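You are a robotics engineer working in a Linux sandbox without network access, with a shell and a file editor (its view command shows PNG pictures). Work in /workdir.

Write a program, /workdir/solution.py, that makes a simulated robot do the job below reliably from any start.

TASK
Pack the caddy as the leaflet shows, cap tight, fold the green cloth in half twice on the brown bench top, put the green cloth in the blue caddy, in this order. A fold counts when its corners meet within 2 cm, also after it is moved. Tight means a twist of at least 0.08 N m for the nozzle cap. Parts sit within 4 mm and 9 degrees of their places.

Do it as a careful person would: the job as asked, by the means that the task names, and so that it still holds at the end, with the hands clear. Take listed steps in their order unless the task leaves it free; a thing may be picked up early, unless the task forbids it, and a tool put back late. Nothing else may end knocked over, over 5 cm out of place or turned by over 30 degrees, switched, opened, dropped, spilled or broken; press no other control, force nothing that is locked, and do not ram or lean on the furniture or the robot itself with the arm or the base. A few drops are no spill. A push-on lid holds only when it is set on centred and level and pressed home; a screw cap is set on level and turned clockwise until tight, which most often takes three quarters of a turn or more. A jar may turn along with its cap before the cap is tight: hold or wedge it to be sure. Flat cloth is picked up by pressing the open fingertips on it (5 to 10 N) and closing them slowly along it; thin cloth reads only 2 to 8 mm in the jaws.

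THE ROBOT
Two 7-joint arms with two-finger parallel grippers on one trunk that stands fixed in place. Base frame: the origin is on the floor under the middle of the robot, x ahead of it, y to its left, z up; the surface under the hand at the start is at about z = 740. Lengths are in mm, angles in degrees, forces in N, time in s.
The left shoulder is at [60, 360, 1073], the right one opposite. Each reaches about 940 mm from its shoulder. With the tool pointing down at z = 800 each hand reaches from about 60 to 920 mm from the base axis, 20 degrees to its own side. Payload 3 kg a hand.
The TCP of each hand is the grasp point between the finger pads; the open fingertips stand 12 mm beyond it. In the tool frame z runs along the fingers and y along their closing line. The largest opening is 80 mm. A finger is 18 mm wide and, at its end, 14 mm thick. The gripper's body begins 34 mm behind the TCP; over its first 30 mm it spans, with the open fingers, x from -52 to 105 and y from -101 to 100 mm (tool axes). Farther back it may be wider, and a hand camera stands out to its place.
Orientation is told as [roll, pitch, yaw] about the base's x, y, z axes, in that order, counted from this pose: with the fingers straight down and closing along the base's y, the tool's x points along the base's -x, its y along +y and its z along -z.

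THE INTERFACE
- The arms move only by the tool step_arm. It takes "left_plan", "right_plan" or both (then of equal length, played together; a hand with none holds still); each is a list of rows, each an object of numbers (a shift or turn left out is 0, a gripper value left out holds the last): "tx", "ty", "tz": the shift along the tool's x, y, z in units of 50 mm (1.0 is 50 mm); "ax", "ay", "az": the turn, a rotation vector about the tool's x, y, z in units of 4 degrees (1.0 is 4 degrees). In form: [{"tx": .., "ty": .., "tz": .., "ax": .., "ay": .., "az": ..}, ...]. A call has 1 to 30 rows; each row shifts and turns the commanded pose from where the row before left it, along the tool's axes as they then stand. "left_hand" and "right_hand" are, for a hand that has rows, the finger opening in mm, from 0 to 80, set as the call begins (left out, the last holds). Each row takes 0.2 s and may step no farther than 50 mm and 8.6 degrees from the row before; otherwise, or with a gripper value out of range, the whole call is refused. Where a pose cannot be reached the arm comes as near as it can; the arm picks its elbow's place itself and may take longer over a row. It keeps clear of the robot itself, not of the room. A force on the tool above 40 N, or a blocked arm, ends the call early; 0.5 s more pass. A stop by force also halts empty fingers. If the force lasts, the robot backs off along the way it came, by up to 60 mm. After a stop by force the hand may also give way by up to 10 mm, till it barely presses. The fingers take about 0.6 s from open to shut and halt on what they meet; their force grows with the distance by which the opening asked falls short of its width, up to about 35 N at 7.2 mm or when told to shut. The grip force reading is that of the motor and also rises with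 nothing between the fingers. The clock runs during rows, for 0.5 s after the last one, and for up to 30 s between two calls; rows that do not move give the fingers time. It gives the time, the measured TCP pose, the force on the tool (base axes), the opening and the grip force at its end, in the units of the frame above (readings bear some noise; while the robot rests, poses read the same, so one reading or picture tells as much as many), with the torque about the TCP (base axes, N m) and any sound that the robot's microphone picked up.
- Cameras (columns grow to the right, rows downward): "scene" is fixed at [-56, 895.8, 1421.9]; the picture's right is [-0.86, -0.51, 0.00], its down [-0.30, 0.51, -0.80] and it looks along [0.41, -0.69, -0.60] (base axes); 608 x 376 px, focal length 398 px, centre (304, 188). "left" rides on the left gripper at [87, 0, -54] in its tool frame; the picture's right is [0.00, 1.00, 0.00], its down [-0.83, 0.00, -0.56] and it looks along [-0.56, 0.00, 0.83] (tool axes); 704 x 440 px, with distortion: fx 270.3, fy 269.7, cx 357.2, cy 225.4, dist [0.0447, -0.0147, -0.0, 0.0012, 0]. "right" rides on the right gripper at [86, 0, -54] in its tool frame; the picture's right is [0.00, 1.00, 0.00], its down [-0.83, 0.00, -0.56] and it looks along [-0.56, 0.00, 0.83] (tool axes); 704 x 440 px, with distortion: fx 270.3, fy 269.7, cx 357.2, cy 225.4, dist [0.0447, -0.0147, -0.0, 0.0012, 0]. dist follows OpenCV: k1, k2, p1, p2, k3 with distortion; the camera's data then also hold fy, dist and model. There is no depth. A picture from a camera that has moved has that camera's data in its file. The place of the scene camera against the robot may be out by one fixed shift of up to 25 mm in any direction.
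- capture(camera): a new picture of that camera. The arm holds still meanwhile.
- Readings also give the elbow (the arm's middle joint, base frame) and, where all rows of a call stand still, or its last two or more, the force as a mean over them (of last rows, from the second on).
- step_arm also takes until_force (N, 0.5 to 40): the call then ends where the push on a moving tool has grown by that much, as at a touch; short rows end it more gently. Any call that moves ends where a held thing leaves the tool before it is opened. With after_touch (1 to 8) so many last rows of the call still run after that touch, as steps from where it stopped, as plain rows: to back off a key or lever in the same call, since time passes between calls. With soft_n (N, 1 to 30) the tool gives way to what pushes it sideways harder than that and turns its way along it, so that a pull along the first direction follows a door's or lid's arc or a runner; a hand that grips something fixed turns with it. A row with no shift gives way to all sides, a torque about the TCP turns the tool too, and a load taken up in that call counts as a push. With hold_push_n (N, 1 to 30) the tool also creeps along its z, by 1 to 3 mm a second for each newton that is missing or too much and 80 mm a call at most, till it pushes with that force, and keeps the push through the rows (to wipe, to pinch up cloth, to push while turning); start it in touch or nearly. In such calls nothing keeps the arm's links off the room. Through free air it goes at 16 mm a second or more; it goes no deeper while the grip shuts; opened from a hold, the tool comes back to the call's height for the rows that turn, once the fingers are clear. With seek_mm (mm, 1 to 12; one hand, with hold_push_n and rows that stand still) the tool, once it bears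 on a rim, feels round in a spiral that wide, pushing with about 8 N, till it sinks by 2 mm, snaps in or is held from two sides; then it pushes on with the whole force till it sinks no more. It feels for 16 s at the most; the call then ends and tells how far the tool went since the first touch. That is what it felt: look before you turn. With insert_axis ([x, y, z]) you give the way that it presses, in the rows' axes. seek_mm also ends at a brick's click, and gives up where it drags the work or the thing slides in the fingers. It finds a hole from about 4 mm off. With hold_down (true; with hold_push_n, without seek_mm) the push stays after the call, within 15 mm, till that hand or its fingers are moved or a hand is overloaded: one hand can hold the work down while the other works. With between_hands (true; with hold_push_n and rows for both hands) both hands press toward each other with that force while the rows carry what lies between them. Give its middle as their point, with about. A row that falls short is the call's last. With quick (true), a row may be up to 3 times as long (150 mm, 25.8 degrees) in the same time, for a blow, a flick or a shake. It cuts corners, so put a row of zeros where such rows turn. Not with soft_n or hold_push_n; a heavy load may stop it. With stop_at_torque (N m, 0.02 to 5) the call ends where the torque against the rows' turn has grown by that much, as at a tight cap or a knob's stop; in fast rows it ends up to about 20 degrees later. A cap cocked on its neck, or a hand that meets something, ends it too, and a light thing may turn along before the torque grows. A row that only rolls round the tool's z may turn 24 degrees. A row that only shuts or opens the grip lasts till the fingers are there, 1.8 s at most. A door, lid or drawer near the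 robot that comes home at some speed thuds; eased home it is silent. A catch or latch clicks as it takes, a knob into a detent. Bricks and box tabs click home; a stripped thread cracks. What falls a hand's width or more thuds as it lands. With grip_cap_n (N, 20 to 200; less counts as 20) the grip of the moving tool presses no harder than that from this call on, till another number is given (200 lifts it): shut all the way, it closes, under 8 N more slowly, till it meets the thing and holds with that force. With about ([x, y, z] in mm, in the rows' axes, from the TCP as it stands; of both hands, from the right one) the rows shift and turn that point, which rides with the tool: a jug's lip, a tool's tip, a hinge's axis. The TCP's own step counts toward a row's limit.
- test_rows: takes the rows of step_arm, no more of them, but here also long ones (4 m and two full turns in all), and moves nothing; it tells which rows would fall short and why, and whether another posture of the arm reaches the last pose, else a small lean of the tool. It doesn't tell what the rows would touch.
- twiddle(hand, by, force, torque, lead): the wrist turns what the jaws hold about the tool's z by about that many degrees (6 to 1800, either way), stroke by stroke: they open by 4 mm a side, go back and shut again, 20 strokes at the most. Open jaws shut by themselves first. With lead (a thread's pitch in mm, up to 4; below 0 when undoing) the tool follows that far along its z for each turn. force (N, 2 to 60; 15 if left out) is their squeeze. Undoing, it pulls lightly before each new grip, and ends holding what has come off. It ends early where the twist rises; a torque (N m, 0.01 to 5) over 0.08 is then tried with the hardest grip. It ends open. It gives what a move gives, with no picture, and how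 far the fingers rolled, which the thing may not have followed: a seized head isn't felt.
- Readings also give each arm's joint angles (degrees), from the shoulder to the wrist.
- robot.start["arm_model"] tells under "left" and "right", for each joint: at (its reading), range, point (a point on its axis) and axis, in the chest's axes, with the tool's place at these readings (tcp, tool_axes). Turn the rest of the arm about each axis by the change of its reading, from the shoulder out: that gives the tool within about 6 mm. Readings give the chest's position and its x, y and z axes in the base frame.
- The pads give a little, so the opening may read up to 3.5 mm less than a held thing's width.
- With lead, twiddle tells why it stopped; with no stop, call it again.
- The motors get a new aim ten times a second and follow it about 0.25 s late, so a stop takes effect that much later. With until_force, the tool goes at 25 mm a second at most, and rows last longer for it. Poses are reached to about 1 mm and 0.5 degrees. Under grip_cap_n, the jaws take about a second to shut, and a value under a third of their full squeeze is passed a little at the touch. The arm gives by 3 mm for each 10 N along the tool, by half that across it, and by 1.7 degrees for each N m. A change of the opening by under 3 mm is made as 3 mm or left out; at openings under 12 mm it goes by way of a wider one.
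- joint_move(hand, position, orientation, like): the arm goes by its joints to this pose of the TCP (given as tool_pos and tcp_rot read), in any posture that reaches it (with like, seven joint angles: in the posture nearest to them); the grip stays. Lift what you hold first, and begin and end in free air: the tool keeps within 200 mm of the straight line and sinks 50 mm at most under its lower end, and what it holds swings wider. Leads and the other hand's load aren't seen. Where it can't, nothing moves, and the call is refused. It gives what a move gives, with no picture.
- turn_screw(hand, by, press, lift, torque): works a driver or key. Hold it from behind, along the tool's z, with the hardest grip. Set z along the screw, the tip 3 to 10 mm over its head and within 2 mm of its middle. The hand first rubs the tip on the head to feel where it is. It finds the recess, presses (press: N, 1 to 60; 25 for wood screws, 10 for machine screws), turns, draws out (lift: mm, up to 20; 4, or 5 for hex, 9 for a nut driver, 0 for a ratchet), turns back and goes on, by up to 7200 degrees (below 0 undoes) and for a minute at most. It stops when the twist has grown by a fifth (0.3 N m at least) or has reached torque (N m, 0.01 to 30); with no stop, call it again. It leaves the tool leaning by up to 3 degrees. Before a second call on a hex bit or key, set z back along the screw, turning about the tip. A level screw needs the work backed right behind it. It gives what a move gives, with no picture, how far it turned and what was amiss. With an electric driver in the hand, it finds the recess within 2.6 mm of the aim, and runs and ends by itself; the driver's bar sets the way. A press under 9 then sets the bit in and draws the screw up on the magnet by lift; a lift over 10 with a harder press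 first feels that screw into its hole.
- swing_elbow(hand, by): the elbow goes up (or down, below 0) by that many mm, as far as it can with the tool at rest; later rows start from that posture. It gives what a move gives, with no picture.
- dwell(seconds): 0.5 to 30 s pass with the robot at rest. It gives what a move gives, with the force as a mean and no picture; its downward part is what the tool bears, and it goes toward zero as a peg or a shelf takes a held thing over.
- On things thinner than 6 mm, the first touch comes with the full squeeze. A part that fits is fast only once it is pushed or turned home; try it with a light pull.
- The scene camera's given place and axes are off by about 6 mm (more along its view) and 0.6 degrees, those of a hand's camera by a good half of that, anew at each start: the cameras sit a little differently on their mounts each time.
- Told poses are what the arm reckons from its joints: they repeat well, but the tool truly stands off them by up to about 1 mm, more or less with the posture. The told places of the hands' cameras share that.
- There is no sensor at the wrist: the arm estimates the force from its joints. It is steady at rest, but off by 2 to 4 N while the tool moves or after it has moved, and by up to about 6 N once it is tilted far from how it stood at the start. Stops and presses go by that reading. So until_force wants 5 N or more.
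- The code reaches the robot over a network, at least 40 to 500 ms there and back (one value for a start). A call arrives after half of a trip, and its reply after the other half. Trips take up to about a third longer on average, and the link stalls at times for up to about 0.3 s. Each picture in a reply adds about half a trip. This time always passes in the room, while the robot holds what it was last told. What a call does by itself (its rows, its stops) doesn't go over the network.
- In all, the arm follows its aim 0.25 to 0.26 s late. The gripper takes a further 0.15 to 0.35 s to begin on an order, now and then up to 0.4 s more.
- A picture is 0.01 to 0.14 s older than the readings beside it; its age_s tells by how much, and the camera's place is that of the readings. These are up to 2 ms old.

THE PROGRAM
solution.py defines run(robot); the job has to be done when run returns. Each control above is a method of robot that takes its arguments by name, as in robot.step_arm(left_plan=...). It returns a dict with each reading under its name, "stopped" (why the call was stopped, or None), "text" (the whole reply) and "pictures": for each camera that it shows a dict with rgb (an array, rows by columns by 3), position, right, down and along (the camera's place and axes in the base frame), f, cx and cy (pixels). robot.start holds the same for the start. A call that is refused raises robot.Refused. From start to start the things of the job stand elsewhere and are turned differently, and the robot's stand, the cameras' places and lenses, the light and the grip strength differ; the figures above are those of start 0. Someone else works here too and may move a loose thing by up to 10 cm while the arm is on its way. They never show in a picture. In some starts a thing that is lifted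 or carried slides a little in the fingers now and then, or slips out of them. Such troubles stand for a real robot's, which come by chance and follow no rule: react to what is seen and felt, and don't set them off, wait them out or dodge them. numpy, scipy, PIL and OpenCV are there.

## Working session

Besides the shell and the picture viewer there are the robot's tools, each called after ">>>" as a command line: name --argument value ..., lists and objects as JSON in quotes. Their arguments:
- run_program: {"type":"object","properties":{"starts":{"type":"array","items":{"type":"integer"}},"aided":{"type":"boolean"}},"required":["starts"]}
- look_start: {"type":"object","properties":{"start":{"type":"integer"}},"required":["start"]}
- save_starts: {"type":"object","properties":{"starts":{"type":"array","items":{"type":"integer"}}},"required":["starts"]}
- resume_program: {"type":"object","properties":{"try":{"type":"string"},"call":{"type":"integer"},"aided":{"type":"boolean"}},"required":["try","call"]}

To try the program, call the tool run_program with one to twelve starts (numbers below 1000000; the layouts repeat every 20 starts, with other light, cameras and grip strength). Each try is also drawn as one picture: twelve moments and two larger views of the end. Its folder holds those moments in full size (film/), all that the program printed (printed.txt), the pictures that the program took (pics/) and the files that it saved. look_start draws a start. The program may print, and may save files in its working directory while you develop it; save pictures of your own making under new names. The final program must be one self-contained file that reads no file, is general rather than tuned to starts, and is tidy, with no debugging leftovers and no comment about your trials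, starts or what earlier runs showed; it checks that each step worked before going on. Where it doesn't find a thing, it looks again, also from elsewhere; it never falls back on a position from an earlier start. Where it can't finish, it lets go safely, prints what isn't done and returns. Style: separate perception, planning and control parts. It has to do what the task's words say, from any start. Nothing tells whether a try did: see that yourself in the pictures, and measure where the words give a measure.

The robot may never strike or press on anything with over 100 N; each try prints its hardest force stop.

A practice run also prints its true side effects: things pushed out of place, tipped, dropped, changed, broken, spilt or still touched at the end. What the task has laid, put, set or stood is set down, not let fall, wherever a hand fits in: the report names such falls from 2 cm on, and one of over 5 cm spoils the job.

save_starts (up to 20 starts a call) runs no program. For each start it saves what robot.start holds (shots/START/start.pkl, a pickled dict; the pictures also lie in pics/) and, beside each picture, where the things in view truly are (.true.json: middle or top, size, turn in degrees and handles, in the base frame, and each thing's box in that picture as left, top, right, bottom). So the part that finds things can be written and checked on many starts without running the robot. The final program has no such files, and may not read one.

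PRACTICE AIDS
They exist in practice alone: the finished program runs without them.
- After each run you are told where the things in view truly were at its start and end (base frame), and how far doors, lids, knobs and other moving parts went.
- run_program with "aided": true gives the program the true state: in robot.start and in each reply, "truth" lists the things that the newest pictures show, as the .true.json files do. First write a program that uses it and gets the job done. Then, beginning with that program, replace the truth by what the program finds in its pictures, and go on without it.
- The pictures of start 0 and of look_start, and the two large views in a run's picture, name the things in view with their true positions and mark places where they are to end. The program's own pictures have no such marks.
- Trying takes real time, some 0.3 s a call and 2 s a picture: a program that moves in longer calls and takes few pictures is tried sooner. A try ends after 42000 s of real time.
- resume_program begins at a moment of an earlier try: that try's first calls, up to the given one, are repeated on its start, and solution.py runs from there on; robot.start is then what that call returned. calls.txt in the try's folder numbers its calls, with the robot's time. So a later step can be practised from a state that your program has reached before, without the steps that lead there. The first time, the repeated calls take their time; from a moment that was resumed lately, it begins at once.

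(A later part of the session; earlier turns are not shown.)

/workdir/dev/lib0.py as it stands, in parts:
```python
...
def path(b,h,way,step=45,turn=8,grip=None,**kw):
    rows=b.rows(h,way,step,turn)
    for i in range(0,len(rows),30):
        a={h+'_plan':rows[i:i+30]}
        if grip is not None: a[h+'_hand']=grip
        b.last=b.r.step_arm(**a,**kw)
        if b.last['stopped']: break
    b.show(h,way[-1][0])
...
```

>>> run_program --starts '[0]' --aided true

```text
start 0: the program ran to its end; ended at 42 s after 23 calls; force stops 0; side effects: none; picture: runs/003_start0/film.png
truly, at the start (base frame, mm): square bottle middle [741.0, -323.0, 795.0], turned -169.0 degrees; round brush middle [453.0, -270.0, 808.0], turned -90.0 degrees; flat pencil middle [407.0, -270.0, 806.0], turned -90.0 degrees; clamp pad middle [301.0, -324.0, 770.0], turned -11.0 degrees; clamp pad middle [604.0, -280.0, 770.0], turned -74.0 degrees; nozzle cap middle [601.0, -163.0, 755.0], turned -84.0 degrees; green cloth middle [484.0, 323.0, 741.0], its own corners [[299.0, 512.0, 741.0], [262.0, 192.0, 741.0], [662.0, 142.0, 741.0], [698.0, 462.0, 741.0]], 100% lying open; brown bench top top [595.0, 135.0, 740.0], turned -90.0 degrees; blue caddy top [420.0, -25.0, 746.0], turned -90.0 degrees; tip block middle [563.0, -390.0, 760.0], turned -90.0 degrees; root block middle [578.0, -465.0, 757.0], turned -90.0 degrees; green rib middle [371.0, -372.0, 761.0], turned -90.0 degrees; blue caddy middle [420.0, -60.0, 761.0], turned -90.0 degrees; leaflet middle [793.0, -24.0, 873.0], turned -90.0 degrees; black rib middle [366.0, -409.0, 761.0], turned -90.0 degrees; hinge bracket middle [548.0, -520.0, 754.0], turned -90.0 degrees
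truly, at the end (base frame, mm): square bottle middle [741.0, -323.0, 795.0], turned -169.0 degrees; round brush middle [453.0, -270.0, 808.0], turned -90.0 degrees; flat pencil middle [407.0, -270.0, 806.0], turned -90.0 degrees; clamp pad middle [604.0, -280.0, 770.0], turned -74.0 degrees; nozzle cap middle [601.0, -163.0, 755.0], turned -84.0 degrees; green cloth middle [393.0, 336.0, 745.0], its own corners [[308.0, 507.0, 741.0], [276.0, 194.0, 741.0], [466.0, 295.0, 752.0], [418.0, 344.0, 766.0]], 46% lying open; brown bench top top [595.0, 135.0, 740.0], turned -90.0 degrees; blue caddy top [420.0, -25.0, 746.0], turned -90.0 degrees; blue caddy middle [420.0, -60.0, 761.0], turned -90.0 degrees; leaflet middle [793.0, -24.0, 873.0], turned -90.0 degrees; clamp screw middle [587.0, 648.0, 831.0], turned -90.0 degrees; upright c-clamp middle [570.0, 648.0, 793.0], turned -90.0 degrees; star knob middle [455.0, 680.0, 750.0], turned -90.0 degrees; iron weight middle [355.0, 675.0, 770.0], turned -90.0 degrees; clamp screw middle [587.0, 723.0, 831.0], turned -90.0 degrees
805.0, 'own_corners': [[313.0, 512.0, 741.0], [276.0, 193.0, 741.0], [675.0, 171.0, 741.0], [693.0, 395.0, 741.0]], 'lies_open': 0.92}
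t 25.2 left [480.2 327.  873.9] [480.7, 328.3, 874.8] [0.1, 0.0, 82.6] F [1.4, 1.3, -0.1] w 1.4 34.5 q [16.7, 0.9, -12.4, 152.3, 0.4, 26.9, 86.6] None []
CLOTH {'centre': [450.0, 330.0, 762.0], 'corners': [[276.0, 193.0, 741.0], [515.0, 173.0, 776.0], [524.0, 475.0, 749.0], [313.0, 512.0, 741.0]], 'top_z': 869.0, 'own_corners': [[313.0, 512.0, 741.0], [276.0, 193.0, 741.0], [577.0, 296.0, 741.0], [549.0, 333.0, 771.0]], 'lies_open': 0.63}
t 28.2 left [360.1 342.1 838.8] [360.3, 341.3, 839.3] [0.2, 0.0, 83.0] F [1.1, 0.5, 0.2] w 1.4 34.5 q [13.2, -8.2, -11.8, 173.5, -6.7, 14.8, 91.1] None []
CLOTH {'centre': [403.0, 335.0, 752.0], 'corners': [[276.0, 193.0, 741.0], [456.0, 168.0, 755.0], [493.0, 481.0, 741.0], [313.0, 512.0, 741.0]], 'top_z': 835.0, 'own_corners': [[313.0, 512.0, 741.0], [276.0, 193.0, 741.0], [487.0, 298.0, 748.0], [453.0, 339.0, 770.0]], 'lies_open': 0.48}
t 33.4 left [310.9 348.2 764.5] [311.2, 348.0, 764.5] [0.0, 0.0, 83.0] F [0.8, 0.6, 2.1] w 1.4 35.3 q [-94.4, -28.2, 124.7, 166.6, 98.6, 23.1, 17.5] None []
CLOTH {'centre': [390.0, 336.0, 745.0], 'corners': [[276.0, 193.0, 741.0], [452.0, 168.0, 757.0], [482.0, 483.0, 753.0], [306.0, 508.0, 741.0]], 'top_z': 778.0, 'own_corners': [[306.0, 508.0, 741.0], [276.0, 193.0, 741.0], [463.0, 297.0, 754.0], [412.0, 346.0, 772.0]], 'lies_open': 0.46}
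t 36.2 left None [311.2, 348.3, 764.6] [0.0, 0.0, 83.0] F [0.3, 0.7, 0.8] w 39.5 0.1 q [-94.4, -28.2, 124.6, 166.6, 98.5, 23.1, 17.5] None []
t 37.9 left [311.2 348.3 864.6] [312.1, 348.1, 825.1] [0.2, 0.1, 82.7] F [0.4, 0.0, 0.7] w 39.5 0.1 q [-56.7, -58.8, 93.7, 173.7, 89.7, 58.8, 33.4] None []
CLOTH {'centre': [393.0, 336.0, 745.0], 'corners': [[276.0, 194.0, 741.0], [455.0, 167.0, 754.0], [487.0, 484.0, 747.0], [308.0, 507.0, 741.0]], 'top_z': 784.0, 'own_corners': [[308.0, 507.0, 741.0], [276.0, 194.0, 741.0], [466.0, 295.0, 752.0], [418.0, 344.0, 766.0]], 'lies_open': 0.46}
t 41.3 left [ 470  320 1000] [469.9, 321.4, 1000.8] [0.0, 29.9, 0.1] F [-0.2, 0.6, 0.2] w 39.5 0.0 q [-90.1, -36.9, 86.1, 125.2, 29.1, 92.1, -23.0] None []
CLOTH {'centre': [393.0, 336.0, 745.0], 'corners': [[276.0, 194.0, 741.0], [455.0, 167.0, 754.0], [487.0, 484.0, 747.0], [308.0, 507.0, 741.0]], 'top_z': 784.0, 'own_corners': [[308.0, 507.0, 741.0], [276.0, 194.0, 741.0], [466.0, 295.0, 752.0], [418.0, 344.0, 766.0]], 'lies_open': 0.46}
```

```bash
cd /workdir; cat > dev/mont.py <<'E'
import sys,cv2,numpy as np,glob,os
# mont.py dir cols scale names...
d=sys.argv[1]
if d=='last': d=sorted(glob.glob('/workdir/runs/*'))[-1]
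elif not os.path.isdir(d): d=glob.glob('/workdir/runs/%s*'%d)[0]
cols=int(sys.argv[2]); sc=float(sys.argv[3]); ims=[]
for n in sys.argv[4:]:
    fs=sorted(glob.glob(os.path.join(d,n+'.png')))
    for f in fs:
        im=cv2.imread(f)
        if im.shape[:2]==(440,704): im=im[::-1,::-1]
        im=cv2.resize(im,(int(704*sc),int(440*sc)),interpolation=cv2.INTER_AREA)
        cv2.putText(im,os.path.basename(f)[:-4],(4,16),0,0.55,(0,255,255),2); ims.append(im)
while len(ims)%cols: ims.append(np.zeros_like(ims[0]))
cv2.imwrite('/workdir/dev/v.png',np.vstack([np.hstack(ims[i:i+cols]) for i in range(0,len(ims),cols)]))
E
python3 dev/mont.py last 3 0.75 'a?' 'b?'; grep -E "^t |CLOTH|Error|stopped|pinch|push" $(ls -d runs/*|tail -1)/printed.txt | cut -c1-330
```

```text
CLOTH {'centre': [484.0, 323.0, 741.0], 'corners': [[262.0, 192.0, 741.0], [662.0, 142.0, 741.0], [698.0, 462.0, 741.0], [299.0, 512.0, 741.0]], 'top_z': 741.0, 'own_corners': [[299.0, 512.0, 741.0], [262.0, 192.0, 741.0], [662.0, 142.0, 741.0], [698.0, 462.0, 741.0]], 'lies_open': 1.0}
t 3.1 right [458.   41.9 953.6] [458.4, 41.6, 954.2] [-0.1, -28.0, 85.6] F [2.2, -1.2, -0.5] w 80.1 0.1 q [24.7, 7.3, 20.2, 134.4, 43.2, 22.9, -79.2] None []
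t 6.0 left [650.2 305.7 800. ] [650.6, 306.3, 799.7] [0.3, 0.0, 83.2] F [0.8, 0.2, 1.3] w 40.0 0.0 q [13.3, 32.8, -7.8, 116.7, 8.2, 31.3, 82.8] None []
t 7.2 left [650.2 305.7 760. ] [650.1, 305.7, 760.1] [-0.3, 0.2, 82.5] F [0.3, -0.1, 0.7] w 40.0 0.1 q [12.3, 37.8, -6.5, 115.7, 9.3, 26.7, 81.3] None []
t 9.1 left [650.2 305.7 745. ] [650.1, 304.7, 754.7] [0.0, -0.2, 82.5] F [0.5, 0.4, 1.5] w 40.0 0.1 q [12.8, 38.7, -6.9, 115.2, 9.1, 26.5, 81.8] stopped in row 6 (left hand): the force on the tool changed by as much as was asked; the commanded pose now lies on the row's line, as far along as the tool got []
stopped in row 6 (left hand): the force on the tool changed by as much as was asked; the commanded pose now lies on the row's line, as far along as the tool got
t 11.3 left None [650.4, 304.7, 754.3] [-0.2, -0.2, 82.5] F [-0.8, 0.3, 6.4] w 39.8 0.2 q [12.7, 38.8, -6.8, 115.2, 9.2, 26.3, 81.7] None []
t 18.8 left None [651.3, 305.2, 754.0] [-0.3, -0.3, 82.6] F [0.6, 1.8, 6.6] w 2.8 3.7 q [12.9, 38.8, -7.0, 115.2, 9.2, 26.2, 81.8] None []
CLOTH {'centre': [495.0, 322.0, 741.0], 'corners': [[275.0, 193.0, 741.0], [676.0, 152.0, 741.0], [706.0, 427.0, 741.0], [313.0, 512.0, 741.0]], 'top_z': 759.0, 'own_corners': [[313.0, 512.0, 741.0], [275.0, 193.0, 741.0], [676.0, 152.0, 741.0], [706.0, 427.0, 741.0]], 'lies_open': 0.97}
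t 21.7 left [627.5 308.6 814. ] [625.8, 308.2, 810.5] [0.1, 0.0, 83.1] F [0.5, -0.1, -1.1] w 1.4 35.3 q [14.3, 28.4, -8.6, 122.6, 8.3, 29.6, 82.6] None []
CLOTH {'centre': [492.0, 322.0, 746.0], 'corners': [[276.0, 193.0, 741.0], [675.0, 171.0, 741.0], [693.0, 395.0, 741.0], [313.0, 512.0, 741.0]], 'top_z': 805.0, 'own_corners': [[313.0, 512.0, 741.0], [276.0, 193.0, 741.0], [675.0, 171.0, 741.0], [693.0, 395.0, 741.0]], 'lies_open': 0.92}
t 25.2 left [480.2 327.  873.9] [480.7, 328.3, 874.8] [0.1, 0.0, 82.6] F [1.4, 1.3, -0.1] w 1.4 34.5 q [16.7, 0.9, -12.4, 152.3, 0.4, 26.9, 86.6] None []
CLOTH {'centre': [450.0, 330.0, 762.0], 'corners': [[276.0, 193.0, 741.0], [515.0, 173.0, 776.0], [524.0, 475.0, 749.0], [313.0, 512.0, 741.0]], 'top_z': 869.0, 'own_corners': [[313.0, 512.0, 741.0], [276.0, 193.0, 741.0], [577.0, 296.0, 741.0], [549.0, 333.0, 771.0]], 'lies_open': 0.63}
t 28.2 left [360.1 342.1 838.8] [360.3, 341.3, 839.3] [0.2, 0.0, 83.0] F [1.1, 0.5, 0.2] w 1.4 34.5 q [13.2, -8.2, -11.8, 173.5, -6.7, 14.8, 91.1] None []
CLOTH {'centre': [403.0, 335.0, 752.0], 'corners': [[276.0, 193.0, 741.0], [456.0, 168.0, 755.0], [493.0, 481.0, 741.0], [313.0, 512.0, 741.0]], 'top_z': 835.0, 'own_corners': [[313.0, 512.0, 741.0], [276.0, 193.0, 741.0], [487.0, 298.0, 748.0], [453.0, 339.0, 770.0]], 'lies_open': 0.48}
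t 33.4 left [310.9 348.2 764.5] [311.2, 348.0, 764.5] [0.0, 0.0, 83.0] F [0.8, 0.6, 2.1] w 1.4 35.3 q [-94.4, -28.2, 124.7, 166.6, 98.6, 23.1, 17.5] None []
CLOTH {'centre': [390.0, 336.0, 745.0], 'corners': [[276.0, 193.0, 741.0], [452.0, 168.0, 757.0], [482.0, 483.0, 753.0], [306.0, 508.0, 741.0]], 'top_z': 778.0, 'own_corners': [[306.0, 508.0, 741.0], [276.0, 193.0, 741.0], [463.0, 297.0, 754.0], [412.0, 346.0, 772.0]], 'lies_open': 0.46}
t 36.2 left None [311.2, 348.3, 764.6] [0.0, 0.0, 83.0] F [0.3, 0.7, 0.8] w 39.5 0.1 q [-94.4, -28.2, 124.6, 166.6, 98.5, 23.1, 17.5] None []
t 37.9 left [311.2 348.3 864.6] [312.1, 348.1, 825.1] [0.2, 0.1, 82.7] F [0.4, 0.0, 0.7] w 39.5 0.1 q [-56.7, -58.8, 93.7, 173.7, 89.7, 58.8, 33.4] None []
CLOTH {'centre': [393.0, 336.0, 745.0], 'corners': [[276.0, 194.0, 741.0], [455.0, 167.0, 754.0], [487.0, 484.0, 747.0], [308.0, 507.0, 741.0]], 'top_z': 784.0, 'own_corners': [[308.0, 507.0, 741.0], [276.0, 194.0, 741.0], [466.0, 295.0, 752.0], [418.0, 344.0, 766.0]], 'lies_open': 0.46}
t 41.3 left [ 470  320 1000] [469.9, 321.4, 1000.8] [0.0, 29.9, 0.1] F [-0.2, 0.6, 0.2] w 39.5 0.0 q [-90.1, -36.9, 86.1, 125.2, 29.1, 92.1, -23.0] None []
CLOTH {'centre': [393.0, 336.0, 745.0], 'corners': [[276.0, 194.0, 741.0], [455.0, 167.0, 754.0], [487.0, 484.0, 747.0], [308.0, 507.0, 741.0]], 'top_z': 784.0, 'own_corners': [[308.0, 507.0, 741.0], [276.0, 194.0, 741.0], [466.0, 295.0, 752.0], [418.0, 344.0, 766.0]], 'lies_open': 0.46}
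```

View /workdir/dev/v.png

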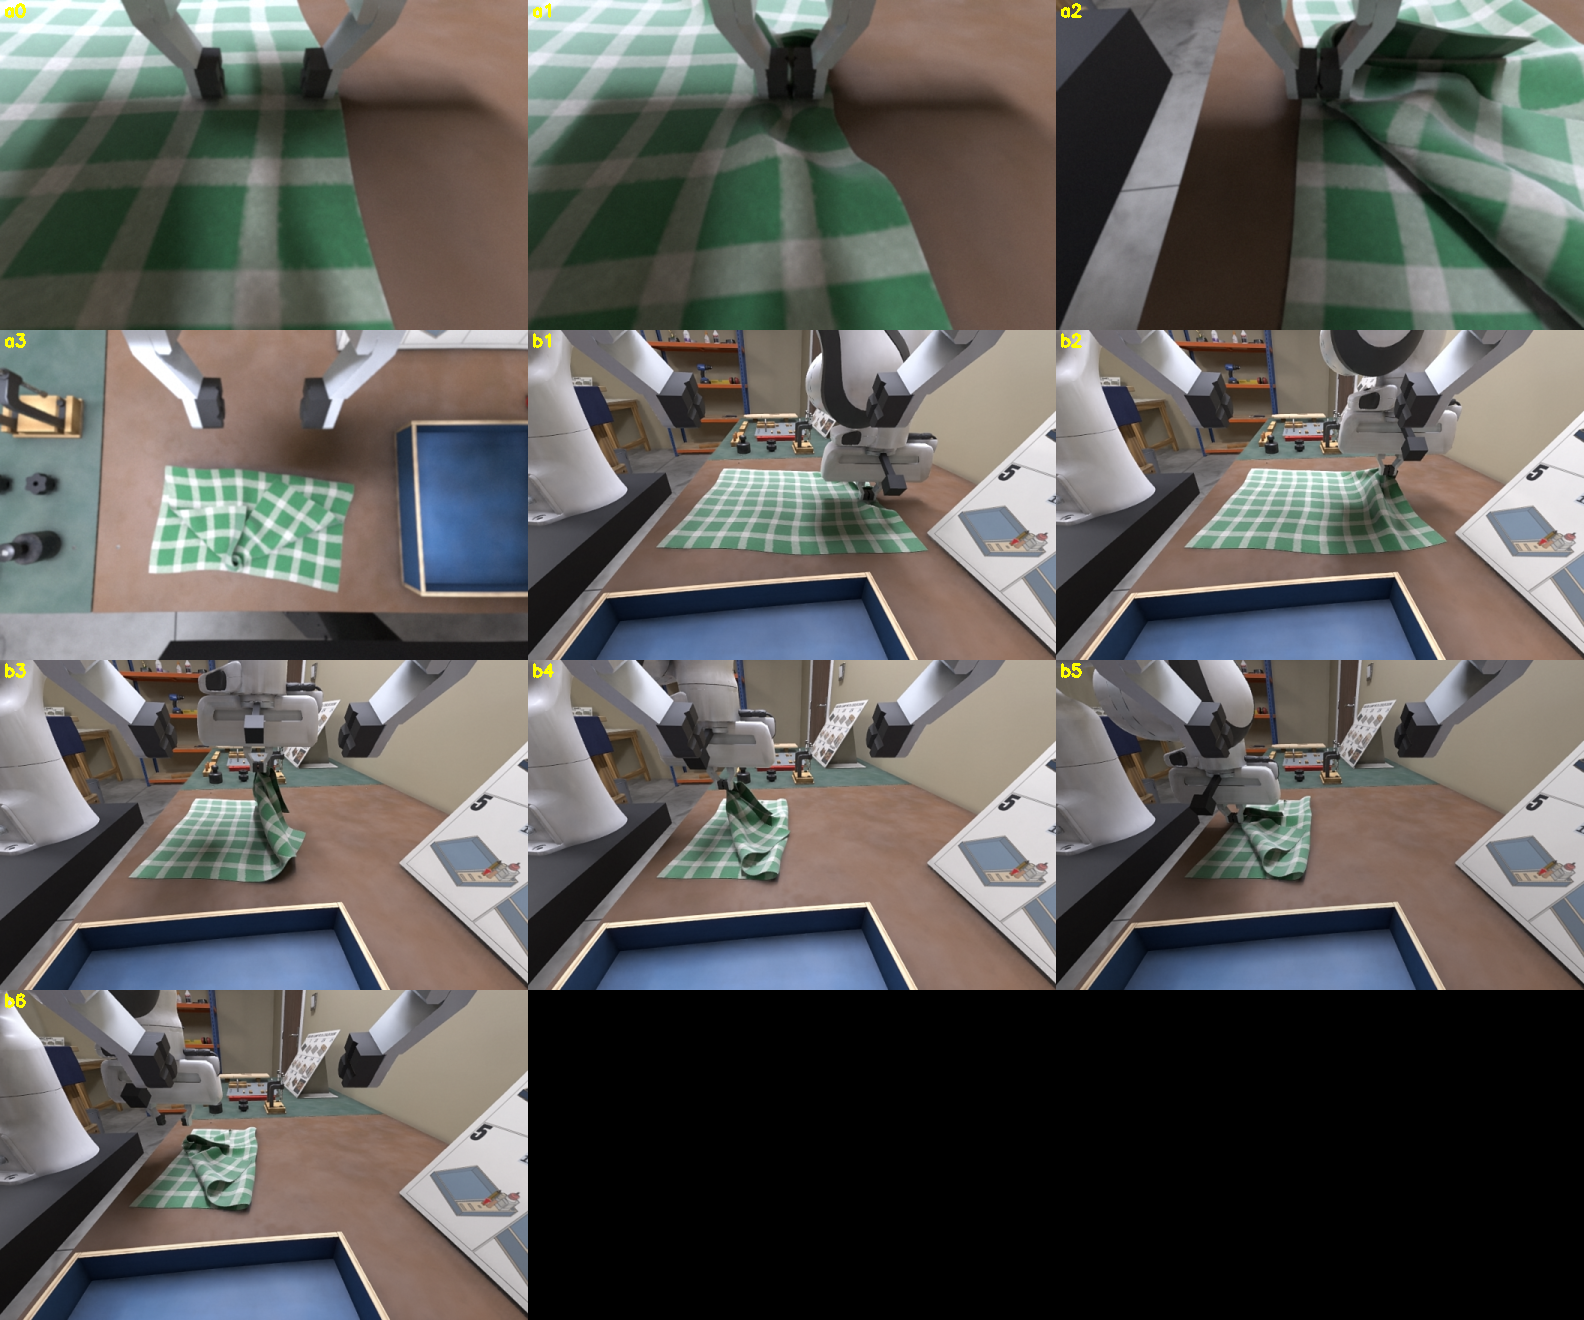

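```bash
cd /workdir; cat > dev/lib1.py <<'E'
import numpy as np, cv2, pickle, os, re, time
from scipy.spatial.transform import Rotation as Rot
np.set_printoptions(precision=1,suppress=True,linewidth=200)
R0=np.diag([-1.,1,-1])
def rot(r,p,y): return Rot.from_euler('xyz',[r,p,y],degrees=True).as_matrix()@R0
def rpy(R): return Rot.from_matrix(R@R0).as_euler('xyz',degrees=True)
def turn(axis,deg): a=np.array(axis,float); return Rot.from_rotvec(a/np.linalg.norm(a)*np.radians(deg)).as_matrix()
def unit(v): v=np.array(v,float); return v/np.linalg.norm(v)
UP=np.array([0,0,1.])
H=('left','right')
def start_no():
    m=re.search(r'start(\d+)',os.getcwd()); return int(m.group(1)) if m else -1
class Bot:
    def __init__(s,robot):
        s.r=robot; s.last=robot.start; s.cmd={h:s.pose(h) for h in H}; s.t0=time.time()
    def pose(s,h): return np.array(s.last[h+'_tool_pos'],float), rot(*s.last[h+'_tcp_rot'])
    def rows(s,ways,step=45,turn=8):
        cur={h:s.cmd[h] for h in ways}; out={h:[] for h in ways}
        for k in range(len(next(iter(ways.values())))):
            n=1; rv={}
            for h in ways:
                p,R=cur[h]; q,Q=ways[h][k]; rv[h]=Rot.from_matrix(R.T@Q).as_rotvec()
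                n=int(max(n,np.ceil(np.linalg.norm(q-p)/step),np.ceil(np.degrees(np.linalg.norm(rv[h]))/turn)))
            for h in ways:
                p,R=cur[h]; q,Q=ways[h][k]; d=(q-p)/n; dR=Rot.from_rotvec(rv[h]/n).as_matrix()
                for i in range(n):
                    t=R.T@d/50; a=np.degrees(rv[h]/n)/4
                    out[h].append(dict(zip(('tx','ty','tz','ax','ay','az'),map(float,[*t,*a])))); R=R@dR
                cur[h]=(np.array(q,float),Q)
        return out,cur
    def move(s,ways,step=45,turn=8,grip=None,rest=0,**kw):
        rows,cur=s.rows(ways,step,turn)
        for h in rows: rows[h]+=[{}]*rest
        for i in range(0,len(next(iter(rows.values()))),30):
            a={h+'_plan':rows[h][i:i+30] for h in rows}
            if grip is not None: a.update({h+'_hand':grip for h in rows})
            s.last=s.r.step_arm(**a,**kw)
            if s.last['stopped']: break
        for h in rows:
            p=s.pose(h); err=p[0]-cur[h][0]
            s.cmd[h]=p if s.last['stopped'] or 'hold_push_n' in kw or np.linalg.norm(err)>4 else cur[h]
            s.show(h,err)
        if s.last['stopped']: print('   STOP',s.last['stopped'][:150])
        ex=[l for l in s.last['text'].split('\n') if not re.match(r'(left_|right_|time|chest|stopped|left joints|right joints)',l)]
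        if ex: print('   TXT',ex)
        return s.last
    def go(s,h,p,R=None,**kw): return s.move({h:[(np.array(p,float),s.cmd[h][1] if R is None else R)]},**kw)
    def shift(s,hs,d,**kw): return s.move({h:[(s.cmd[h][0]+d,s.cmd[h][1])] for h in hs},**kw)
    def grip(s,hs,w,n=1,**kw): return s.move({h:[s.cmd[h]]*n for h in hs},grip=w,**kw)
    def sync(s,r):
        s.last=r; s.cmd={h:s.pose(h) for h in H}
        print('   TXT',[l for l in r['text'].split('\n') if not re.match(r'(left_|right_|time|chest|left joints|right joints)',l)])
    def show(s,h,err=None):
        l=s.last
        print('t',l['time'],'(%d)'%(time.time()-s.t0),h[0],l[h+'_tool_pos'],l[h+'_tcp_rot'],'e',err,'F',l[h+'_ft_force'],'w',l[h+'_grip_width'],l[h+'_finger_force'],'q',np.round(l[h+'_joint angles']).astype(int))
    def snap(s,cam,name):
        r=s.r.capture(camera=cam)
        pic=r['pictures'][cam]
        pickle.dump(dict(pic=pic,truth=r.get('truth'),last={k:v for k,v in s.last.items() if k!='pictures'}),open(name+'.pkl','wb'))
        cv2.imwrite(name+'.png',pic['rgb'][...,::-1]); return r
def find(truth,name):
    if isinstance(truth,dict): truth=truth.get('things',truth)
    return [t for t in truth if t['name']==name]
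CAM=np.array([[0,1,0],[-.8285,0,-.56],[-.56,0,.8285]]).T
def look_at(cam,target):
    cam=np.array(cam,float); a=unit(np.array(target,float)-cam)
    r=unit(np.cross(UP,a)); d=np.cross(a,r)
    u,_,v=np.linalg.svd(np.array([r,d,a]).T@CAM.T); R=u@v
    return cam-R@np.array([87,0,-54.]),R
def cloth(r,tag=''):
    t=find(r['truth'],'green cloth')
    if not t: return None
    t=t[0]; c=np.array(t['own_corners'])
    print('CLOTH',tag,c.astype(int).tolist(),'top',t['top_z'],'open',t['lies_open'],'outline',np.array(t['corners'])[:,:2].astype(int).tolist())
    return c
E
cat > dev/e3.py <<'E'
def run(robot):
    b=Bot(robot); v=start_no()//20; print('variant',v,os.getcwd())
    A,B,C,D=cloth(robot.start)
    ex=unit(D-A+C-B); ey=np.cross(UP,ex); yaw=np.degrees(np.arctan2(ex[1],ex[0]))
    # opening, inset along x, inset along y, hand yaw
    op,ix,iy,hy=[(24,20,12,90),(24,12,20,0),(24,8,12,90)][v]
    g={'left':A+ex*ix-ey*iy,'right':B+ex*ix+ey*iy}
    R={'left':rot(0,0,yaw-hy),'right':rot(0,0,yaw+hy)}
    if hy==0: R={h:turn(ey,15)@R[h] for h in H}
    b.move({h:[(g[h]+[40,0,120],R[h]),(g[h]+UP*60,R[h]),(g[h]+UP*19,R[h])] for h in H},grip=op,rest=1)
    print(robot.test_rows(**{h+'_plan':r for h,r in b.rows({h:[(g[h]+UP*200,R[h]),(g[h]+[700,0,200],R[h])] for h in H},step=200)[0].items()}))
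    b.grip(H,op,n=4,hold_push_n=7)
    b.snap('left','a0')
    b.grip(H,0,n=5,hold_push_n=7)
    b.snap('left','a1'); cloth(b.snap('right','b1'))
    z={h:b.cmd[h][0] for h in H}
    L=400-2*ix-10
    def arc(a0,a1): return {h:[(z[h]+ex*L/2*(1-np.cos(a))+UP*(8+0.8*L/2*np.sin(a)),R[h]) for a in np.radians(np.arange(a0,a1+1,10))] for h in H}
    for i,(a0,a1) in enumerate([(10,90),(100,150),(160,180)]):
        b.move(arc(a0,a1),step=40)
        b.snap('left','a%d'%(i+2)); cloth(b.snap('right','b%d'%(i+2)))
    b.grip(H,30)
    b.shift(H,UP*100)
    b.snap('left','a5');cloth(b.snap('right','b5'))
E
cat dev/lib1.py dev/e3.py > solution.py
```

```text
(no output)
```

>>> run_program --starts '[0,20,40]' --aided true

```text
start 0: the program ran to its end; ended at 27 s after 20 calls; force stops 1, the hardest at 40 N; side effects: none; picture: runs/004_start0/film.png
truly, at the start (base frame, mm): square bottle middle [741.0, -323.0, 795.0], turned -169.0 degrees; round brush middle [453.0, -270.0, 808.0], turned -90.0 degrees; flat pencil middle [407.0, -270.0, 806.0], turned -90.0 degrees; clamp pad middle [301.0, -324.0, 770.0], turned -11.0 degrees; clamp pad middle [604.0, -280.0, 770.0], turned -74.0 degrees; nozzle cap middle [601.0, -163.0, 755.0], turned -84.0 degrees; green cloth middle [484.0, 323.0, 741.0], its own corners [[299.0, 512.0, 741.0], [262.0, 192.0, 741.0], [662.0, 142.0, 741.0], [698.0, 462.0, 741.0]], 100% lying open; brown bench top top [595.0, 135.0, 740.0], turned -90.0 degrees; blue caddy top [420.0, -25.0, 746.0], turned -90.0 degrees; tip block middle [563.0, -390.0, 760.0], turned -90.0 degrees; root block middle [578.0, -465.0, 757.0], turned -90.0 degrees; green rib middle [371.0, -372.0, 761.0], turned -90.0 degrees; blue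 caddy middle [420.0, -60.0, 761.0], turned -90.0 degrees; leaflet middle [793.0, -24.0, 873.0], turned -90.0 degrees; black rib middle [366.0, -409.0, 761.0], turned -90.0 degrees; hinge bracket middle [548.0, -520.0, 754.0], turned -90.0 degrees
truly, at the end (base frame, mm): square bottle middle [741.0, -323.0, 795.0], turned -169.0 degrees; round brush middle [453.0, -270.0, 808.0], turned -90.0 degrees; flat pencil middle [407.0, -270.0, 806.0], turned -90.0 degrees; clamp pad middle [604.0, -280.0, 770.0], turned -74.0 degrees; nozzle cap middle [601.0, -163.0, 755.0], turned -84.0 degrees; green cloth middle [478.0, 324.0, 741.0], its own corners [[294.0, 511.0, 741.0], [258.0, 195.0, 741.0], [654.0, 142.0, 741.0], [692.0, 462.0, 741.0]], 100% lying open; brown bench top top [595.0, 135.0, 740.0], turned -90.0 degrees; blue caddy top [420.0, -25.0, 746.0], turned -90.0 degrees; clamp screw middle [587.0, 648.0, 831.0], turned -90.0 degrees; upright c-clamp middle [570.0, 648.0, 793.0], turned -90.0 degrees; leaflet middle [794.0, -24.0, 873.0], turned -90.0 degrees; clamp screw middle [587.0, 723.0, 831.0], turned -90.0 degrees; upright c-clamp middle [570.0, 723.0, 793.0], turned -90.0 degrees; star knob middle [455.0, 680.0, 750.0], turned -90.0 degrees; blue caddy middle [420.0, -60.0, 761.0], turned -90.0 degrees; star knob middle [455.0, 755.0, 750.0], turned -90.0 degrees
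, -2.0, 10.8] w 0.0 1.2 q [ 47  43  20 111 -28  31   4]
CLOTH  [[302, 511, 741], [265, 193, 741], [654, 142, 741], [692, 462, 741]] top 742.0 open 1.0 outline [[265, 193], [654, 142], [692, 462], [302, 511]]
t 17.4 (78) l [490.9, 475.1, 901.6] [0.0, 0.0, -97.1] e [ 0.6 -0.9 -0.5] F [0.4, 1.0, -0.6] w 0.0 25.1 q [  22    0  -37  148    0   32 -112]
t 17.4 (78) r [458.0, 179.8, 898.7] [0.5, 0.2, 83.1] e [ 0.4 -0.7 -2.6] F [1.3, -0.4, -0.5] w 0.0 0.1 q [ 32  35  25  98 -18  51 -19]
CLOTH  [[294, 511, 741], [258, 195, 741], [654, 142, 741], [692, 462, 741]] top 741.0 open 1.0 outline [[258, 195], [654, 142], [692, 462], [294, 511]]
t 20.2 (86) l [640.9, 457.1, 831.2] [0.1, 0.0, -97.1] e [ 0.2 -0.  -0.9] F [0.6, 0.2, 1.3] w 0.0 25.3 q [  15   31  -24  118   22   35 -121]
t 20.2 (86) r [607.7, 160.5, 828.0] [0.4, 0.2, 83.0] e [-0.3 -1.1 -3.3] F [0.3, -0.1, 0.0] w 0.0 0.1 q [ 30  57  20  69 -20  58 -31]
CLOTH  [[294, 511, 741], [258, 195, 741], [654, 142, 741], [692, 462, 741]] top 741.0 open 1.0 outline [[258, 195], [654, 142], [692, 462], [294, 511]]
t 22.7 (92) l [663.1, 454.5, 766.4] [-0.1, 0.0, -97.0] e [-0.9  0.3  4.3] F [0.2, 0.4, -0.2] w 0.0 24.6 q [  11   41  -19  111   24   32 -122]
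t 22.7 (92) r [630.6, 156.6, 763.0] [0.3, 0.2, 83.0] e [-0.7 -2.1  1.7] F [0.8, -1.0, 0.7] w 0.0 0.0 q [ 31  68  18  59 -20  57 -33]
   STOP stopped in row 3 (right hand): the force on the tool passed its limit at 40 N (the readings are from after the stop); the commanded pose is now the me
   TXT ['stops so far: 1, the hardest at 40 N']
CLOTH  [[294, 511, 741], [258, 195, 741], [654, 142, 741], [692, 462, 741]] top 741.0 open 1.0 outline [[258, 195], [654, 142], [692, 462], [294, 511]]
t 24.9 (98) l [663.0, 454.6, 766.7] [-0.1, 0.0, -97.0] e [-0.1  0.1  0.3] F [0.2, 0.4, 0.0] w 30.0 0.1 q [  11   41  -20  111   24   32 -122]
t 24.9 (98) r [630.9, 156.3, 763.5] [0.6, 0.4, 83.0] e [ 0.3 -0.3  0.5] F [0.1, -0.8, -0.2] w 30.0 0.2 q [ 31  68  18  58 -20  57 -33]
   TXT ['stops so far: 1, the hardest at 40 N']
t 26.4 (102) l [663.1, 454.3, 866.9] [-0.1, 0.0, -97.0] e [ 0.  -0.2  0.5] F [0.1, 0.2, -0.3] w 30.0 0.0 q [  14   29  -24  114   17   41 -117]
t 26.4 (102) r [630.5, 156.3, 863.6] [0.6, 0.4, 83.0] e [-0.1 -0.3  0.6] F [1.2, 0.6, 0.3] w 30.0 0.0 q [ 30  58  20  62 -19  64 -33]
   TXT ['stops so far: 1, the hardest at 40 N']
CLOTH  [[294, 511, 741], [258, 195, 741], [654, 142, 741], [692, 462, 741]] top 741.0 open 1.0 outline [[258, 195], [654, 142], [692, 462], [294, 511]]

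start 20: the program ran to its end; ended at 20 s after 20 calls; force stops 1, the hardest at 53 N; side effects: none; picture: runs/004_start20/film.png
truly, at the start (base frame, mm): square bottle middle [741.0, -323.0, 795.0], turned -169.0 degrees; round brush middle [453.0, -270.0, 808.0], turned -90.0 degrees; flat pencil middle [407.0, -270.0, 806.0], turned -90.0 degrees; clamp pad middle [301.0, -324.0, 770.0], turned -11.0 degrees; clamp pad middle [604.0, -280.0, 770.0], turned -74.0 degrees; nozzle cap middle [601.0, -163.0, 755.0], turned -84.0 degrees; green cloth middle [484.0, 323.0, 741.0], its own corners [[299.0, 512.0, 741.0], [262.0, 192.0, 741.0], [662.0, 142.0, 741.0], [698.0, 462.0, 741.0]], 100% lying open; brown bench top top [595.0, 135.0, 740.0], turned -90.0 degrees; blue caddy top [420.0, -25.0, 746.0], turned -90.0 degrees; tip block middle [563.0, -390.0, 760.0], turned -90.0 degrees; leaflet middle [793.0, -24.0, 873.0], turned -90.0 degrees; root block middle [578.0, -465.0, 757.0], turned -90.0 degrees; blue caddy middle [420.0, -60.0, 761.0], turned -90.0 degrees; hinge bracket middle [548.0, -520.0, 754.0], turned -90.0 degrees; green rib middle [371.0, -372.0, 761.0], turned -90.0 degrees; black rib middle [366.0, -409.0, 761.0], turned -90.0 degrees
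truly, at the end (base frame, mm): square bottle middle [741.0, -323.0, 795.0], turned -169.0 degrees; clamp pad middle [604.0, -280.0, 770.0], turned -74.0 degrees; nozzle cap middle [601.0, -163.0, 755.0], turned -84.0 degrees; green cloth middle [484.0, 324.0, 741.0], its own corners [[299.0, 512.0, 741.0], [263.0, 194.0, 741.0], [660.0, 143.0, 741.0], [697.0, 462.0, 741.0]], 100% lying open; brown bench top top [595.0, 135.0, 740.0], turned -90.0 degrees; blue caddy top [420.0, -25.0, 746.0], turned -90.0 degrees; clamp screw middle [587.0, 648.0, 831.0], turned -90.0 degrees; upright c-clamp middle [570.0, 648.0, 793.0], turned -90.0 degrees; leaflet middle [793.0, -24.0, 873.0], turned -90.0 degrees; blue caddy middle [420.0, -60.0, 761.0], turned -90.0 degrees

   TXT ['stops so far: 1, the hardest at 53 N']
CLOTH  [[299, 512, 741], [263, 194, 741], [660, 143, 741], [697, 462, 741]] top 741.0 open 1.0 outline [[263, 194], [660, 143], [697, 462], [299, 512]]
t 11.7 (52) l [489.7, 467.2, 910.6] [0.0, 14.8, -7.2] e [ 0.8 -0.3  0.3] F [-1.0, 0.5, 2.0] w 0.0 21.1 q [ -5   4  -8 138  -6  52 -16]
t 11.7 (52) r [456.2, 189.3, 909.8] [0.1, 15.1, -6.9] e [-0.8  0.8 -1. ] F [-0.2, -0.6, 0.5] w 0.0 20.7 q [36 39 19 88  1 63 58]
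   TXT ['stops so far: 1, the hardest at 53 N']
CLOTH  [[299, 512, 741], [263, 194, 741], [660, 143, 741], [697, 462, 741]] top 741.0 open 1.0 outline [[263, 194], [660, 143], [697, 462], [299, 512]]
t 14.3 (60) l [646.5, 448.0, 836.6] [0.0, 14.8, -7.2] e [ 0.4  0.2 -0.5] F [0.0, -0.4, -0.2] w 0.0 20.8 q [ -3  33  -5 105  -1  56 -14]
t 14.3 (60) r [614.8, 168.7, 836.5] [0.1, 15.0, -7.0] e [ 0.6 -0.1 -1.1] F [1.5, -1.8, 0.6] w 0.0 21.4 q [35 71 14 39 -2 80 49]
   TXT ['stops so far: 1, the hardest at 53 N']
CLOTH  [[299, 512, 741], [263, 194, 741], [660, 143, 741], [697, 462, 741]] top 741.0 open 1.0 outline [[263, 194], [660, 143], [697, 462], [299, 512]]
t 15.9 (65) l [659.8, 445.4, 813.7] [0.0, 14.8, -7.2] e [-10.7   0.7  49.8] F [-1.8, 0.7, 1.7] w 0.0 21.4 q [ -3  38  -4 102  -1  55 -14]
t 15.9 (65) r [620.9, 166.8, 824.0] [0.1, 15.0, -7.0] e [-17.7   1.1  59.6] F [-0.3, -1.5, 0.1] w 0.0 20.2 q [36 76 14 32 -2 83 48]
   TXT ['right hand out of reach, approached as far as the arm can: row 1 (row 1: the arm is stretched; short by 13.0 mm and 0.0 degrees)', 'stops so far: 1, the hardest at 53 N']
CLOTH  [[299, 512, 741], [263, 194, 741], [660, 143, 741], [697, 462, 741]] top 741.0 open 1.0 outline [[263, 194], [660, 143], [697, 462], [299, 512]]
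t 18.0 (71) l [659.8, 445.6, 814.1] [0.0, 14.7, -7.2] e [0.  0.2 0.4] F [-1.6, 0.7, 2.1] w 30.0 0.0 q [ -3  38  -4 102  -1  55 -14]
t 18.0 (71) r [621.4, 167.3, 824.1] [0.1, 14.9, -7.0] e [0.5 0.5 0.1] F [-0.5, -1.7, 0.3] w 30.0 0.2 q [36 77 14 30 -2 84 48]
   TXT ['stops so far: 1, the hardest at 53 N']
t 19.4 (74) l [659.7, 445.9, 914.5] [0.0, 14.7, -7.2] e [-0.1  0.5  0.8] F [-0.6, 1.6, 0.7] w 30.0 0.1 q [ -3  28  -5 101  -2  65 -14]
t 19.4 (74) r [619.4, 165.8, 924.3] [0.1, 14.9, -7.0] e [-1.5 -1.   0.3] F [0.0, -1.3, 0.8] w 30.0 0.1 q [36 69 13 29 -1 92 49]
   TXT ['stops so far: 1, the hardest at 53 N']
CLOTH  [[299, 512, 741], [263, 194, 741], [660, 143, 741], [697, 462, 741]] top 741.0 open 1.0 outline [[263, 194], [660, 143], [697, 462], [299, 512]]

start 40: the program ran to its end; ended at 16 s after 20 calls; force stops 0; side effects: none; picture: runs/004_start40/film.png
truly, at the start (base frame, mm): square bottle middle [741.0, -323.0, 795.0], turned -169.0 degrees; round brush middle [453.0, -270.0, 808.0], turned -90.0 degrees; flat pencil middle [407.0, -270.0, 806.0], turned -90.0 degrees; clamp pad middle [301.0, -324.0, 770.0], turned -11.0 degrees; clamp pad middle [604.0, -280.0, 770.0], turned -74.0 degrees; nozzle cap middle [601.0, -163.0, 755.0], turned -84.0 degrees; green cloth middle [484.0, 323.0, 741.0], its own corners [[299.0, 512.0, 741.0], [262.0, 192.0, 741.0], [662.0, 142.0, 741.0], [698.0, 462.0, 741.0]], 100% lying open; brown bench top top [595.0, 135.0, 740.0], turned -90.0 degrees; blue caddy top [420.0, -25.0, 746.0], turned -90.0 degrees; blue caddy middle [420.0, -60.0, 761.0], turned -90.0 degrees; leaflet middle [793.0, -24.0, 873.0], turned -90.0 degrees; tip block middle [563.0, -390.0, 760.0], turned -90.0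 degrees; green rib middle [371.0, -372.0, 761.0], turned -90.0 degrees; black rib middle [366.0, -409.0, 761.0], turned -90.0 degrees; red rib middle [377.0, -446.0, 761.0], turned -90.0 degrees; root block middle [578.0, -465.0, 757.0], turned -90.0 degrees
truly, at the end (base frame, mm): square bottle middle [741.0, -323.0, 795.0], turned -169.0 degrees; round brush middle [453.0, -270.0, 808.0], turned -90.0 degrees; flat pencil middle [407.0, -270.0, 806.0], turned -90.0 degrees; clamp pad middle [301.0, -324.0, 770.0], turned -11.0 degrees; clamp pad middle [604.0, -280.0, 770.0], turned -74.0 degrees; nozzle cap middle [601.0, -163.0, 755.0], turned -84.0 degrees; green cloth middle [484.0, 323.0, 741.0], its own corners [[299.0, 512.0, 741.0], [262.0, 192.0, 741.0], [662.0, 142.0, 741.0], [698.0, 462.0, 741.0]], 100% lying open; brown bench top top [595.0, 135.0, 740.0], turned -90.0 degrees; clamp screw middle [587.0, 648.0, 831.0], turned -90.0 degrees; leaflet middle [793.0, -24.0, 873.0], turned -90.0 degrees; upright c-clamp middle [570.0, 648.0, 793.0], turned -90.0 degrees; clamp screw middle [587.0, 723.0, 831.0], turned -90.0 degrees; upright c-clamp middle [570.0, 723.0, 793.0], turned -90.0 degrees; star knob middle [455.0, 680.0, 750.0], turned -90.0 degrees; blue caddy middle [420.0, -60.0, 761.0], turned -90.0 degrees; star knob middle [455.0, 755.0, 750.0], turned -90.0 degrees
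w 0.0 31.5 q [  34   -1  -64  174   -4    6 -123]
t 6.5 (14) r [271.9, 202.7, 792.7] [-0.1, 0.2, 82.8] e [ 0.1 -0.8 -1.2] F [0.7, 0.3, 0.5] w 0.0 28.3 q [ 47  37  22 114 -24  34   2]
   TXT ['left hand out of reach, approached as far as the arm can: row 1 (row 1: joint 4 at its end (1 is at the shoulder); short by 0.0 mm and 0.0 degrees)']
CLOTH  [[299, 512, 741], [262, 192, 741], [662, 142, 741], [698, 462, 741]] top 741.0 open 1.0 outline [[262, 192], [662, 142], [698, 462], [299, 512]]
t 9.4 (21) l [501.4, 475.2, 967.1] [-0.3, -0.2, -97.3] e [ 0.1 -0.6  0.6] F [-1.0, 0.4, -0.3] w 0.0 31.9 q [  35  -10  -50  143  -11   44 -104]
t 9.4 (21) r [457.3, 178.7, 950.0] [0.3, -0.4, 82.8] e [-0.2 -0.8 -0.3] F [-0.3, -0.3, 1.3] w 0.0 28.4 q [ 32  30  25  97 -14  55 -21]
CLOTH  [[299, 512, 741], [262, 192, 741], [662, 142, 741], [698, 462, 741]] top 741.0 open 1.0 outline [[262, 192], [662, 142], [698, 462], [299, 512]]
t 11.4 (28) l [661.9, 454.1, 892.6] [-0.2, -0.2, -97.3] e [-0.  -1.6  0.9] F [-1.9, -0.3, 1.0] w 0.0 32.5 q [  27   30  -38  113   26   46 -123]
t 11.4 (28) r [618.2, 160.0, 875.2] [0.3, -0.4, 82.8] e [ 0.1  0.6 -0.3] F [-0.8, 1.1, 0.2] w 0.0 29.1 q [ 30  54  19  67 -17  61 -32]
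CLOTH  [[299, 512, 741], [262, 192, 741], [662, 142, 741], [698, 462, 741]] top 741.0 open 1.0 outline [[262, 192], [662, 142], [698, 462], [299, 512]]
t 12.9 (34) l [686.3, 450.8, 816.9] [-0.2, -0.2, -97.4] e [-0.5 -1.8  0. ] F [0.2, 1.5, -0.5] w 0.0 31.3 q [  22   41  -32  106   32   42 -126]
t 12.9 (34) r [643.3, 156.8, 800.5] [0.2, -0.4, 82.8] e [ 0.3  0.5 -0.2] F [0.5, -0.9, 0.2] w 0.0 28.7 q [ 32  66  17  57 -18  60 -34]
CLOTH  [[299, 512, 741], [262, 192, 741], [662, 142, 741], [698, 462, 741]] top 741.0 open 1.0 outline [[262, 192], [662, 142], [698, 462], [299, 512]]
t 14.2 (39) l [686.2, 450.9, 817.0] [-0.2, -0.2, -97.4] e [-0.6 -1.7  0.1] F [-0.1, 1.8, -0.3] w 30.1 0.1 q [  22   41  -32  106   32   42 -126]
t 14.2 (39) r [643.2, 156.8, 800.3] [0.2, -0.4, 82.8] e [ 0.2  0.5 -0.4] F [0.5, -0.8, 0.5] w 30.1 0.0 q [ 32  66  17  57 -18  60 -34]
t 15.3 (42) l [686.6, 451.3, 917.0] [-0.2, -0.2, -97.4] e [-0.2 -1.3  0.1] F [1.3, 0.0, -1.8] w 30.1 0.0 q [  27   31  -39  107   25   51 -122]
t 15.3 (42) r [643.2, 155.6, 899.7] [0.2, -0.4, 82.8] e [ 0.2 -0.7 -1. ] F [0.3, -0.9, -0.1] w 30.1 0.1 q [ 31  56  19  59 -16  67 -35]
CLOTH  [[299, 512, 741], [262, 192, 741], [662, 142, 741], [698, 462, 741]] top 741.0 open 1.0 outline [[262, 192], [662, 142], [698, 462], [299, 512]]
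```

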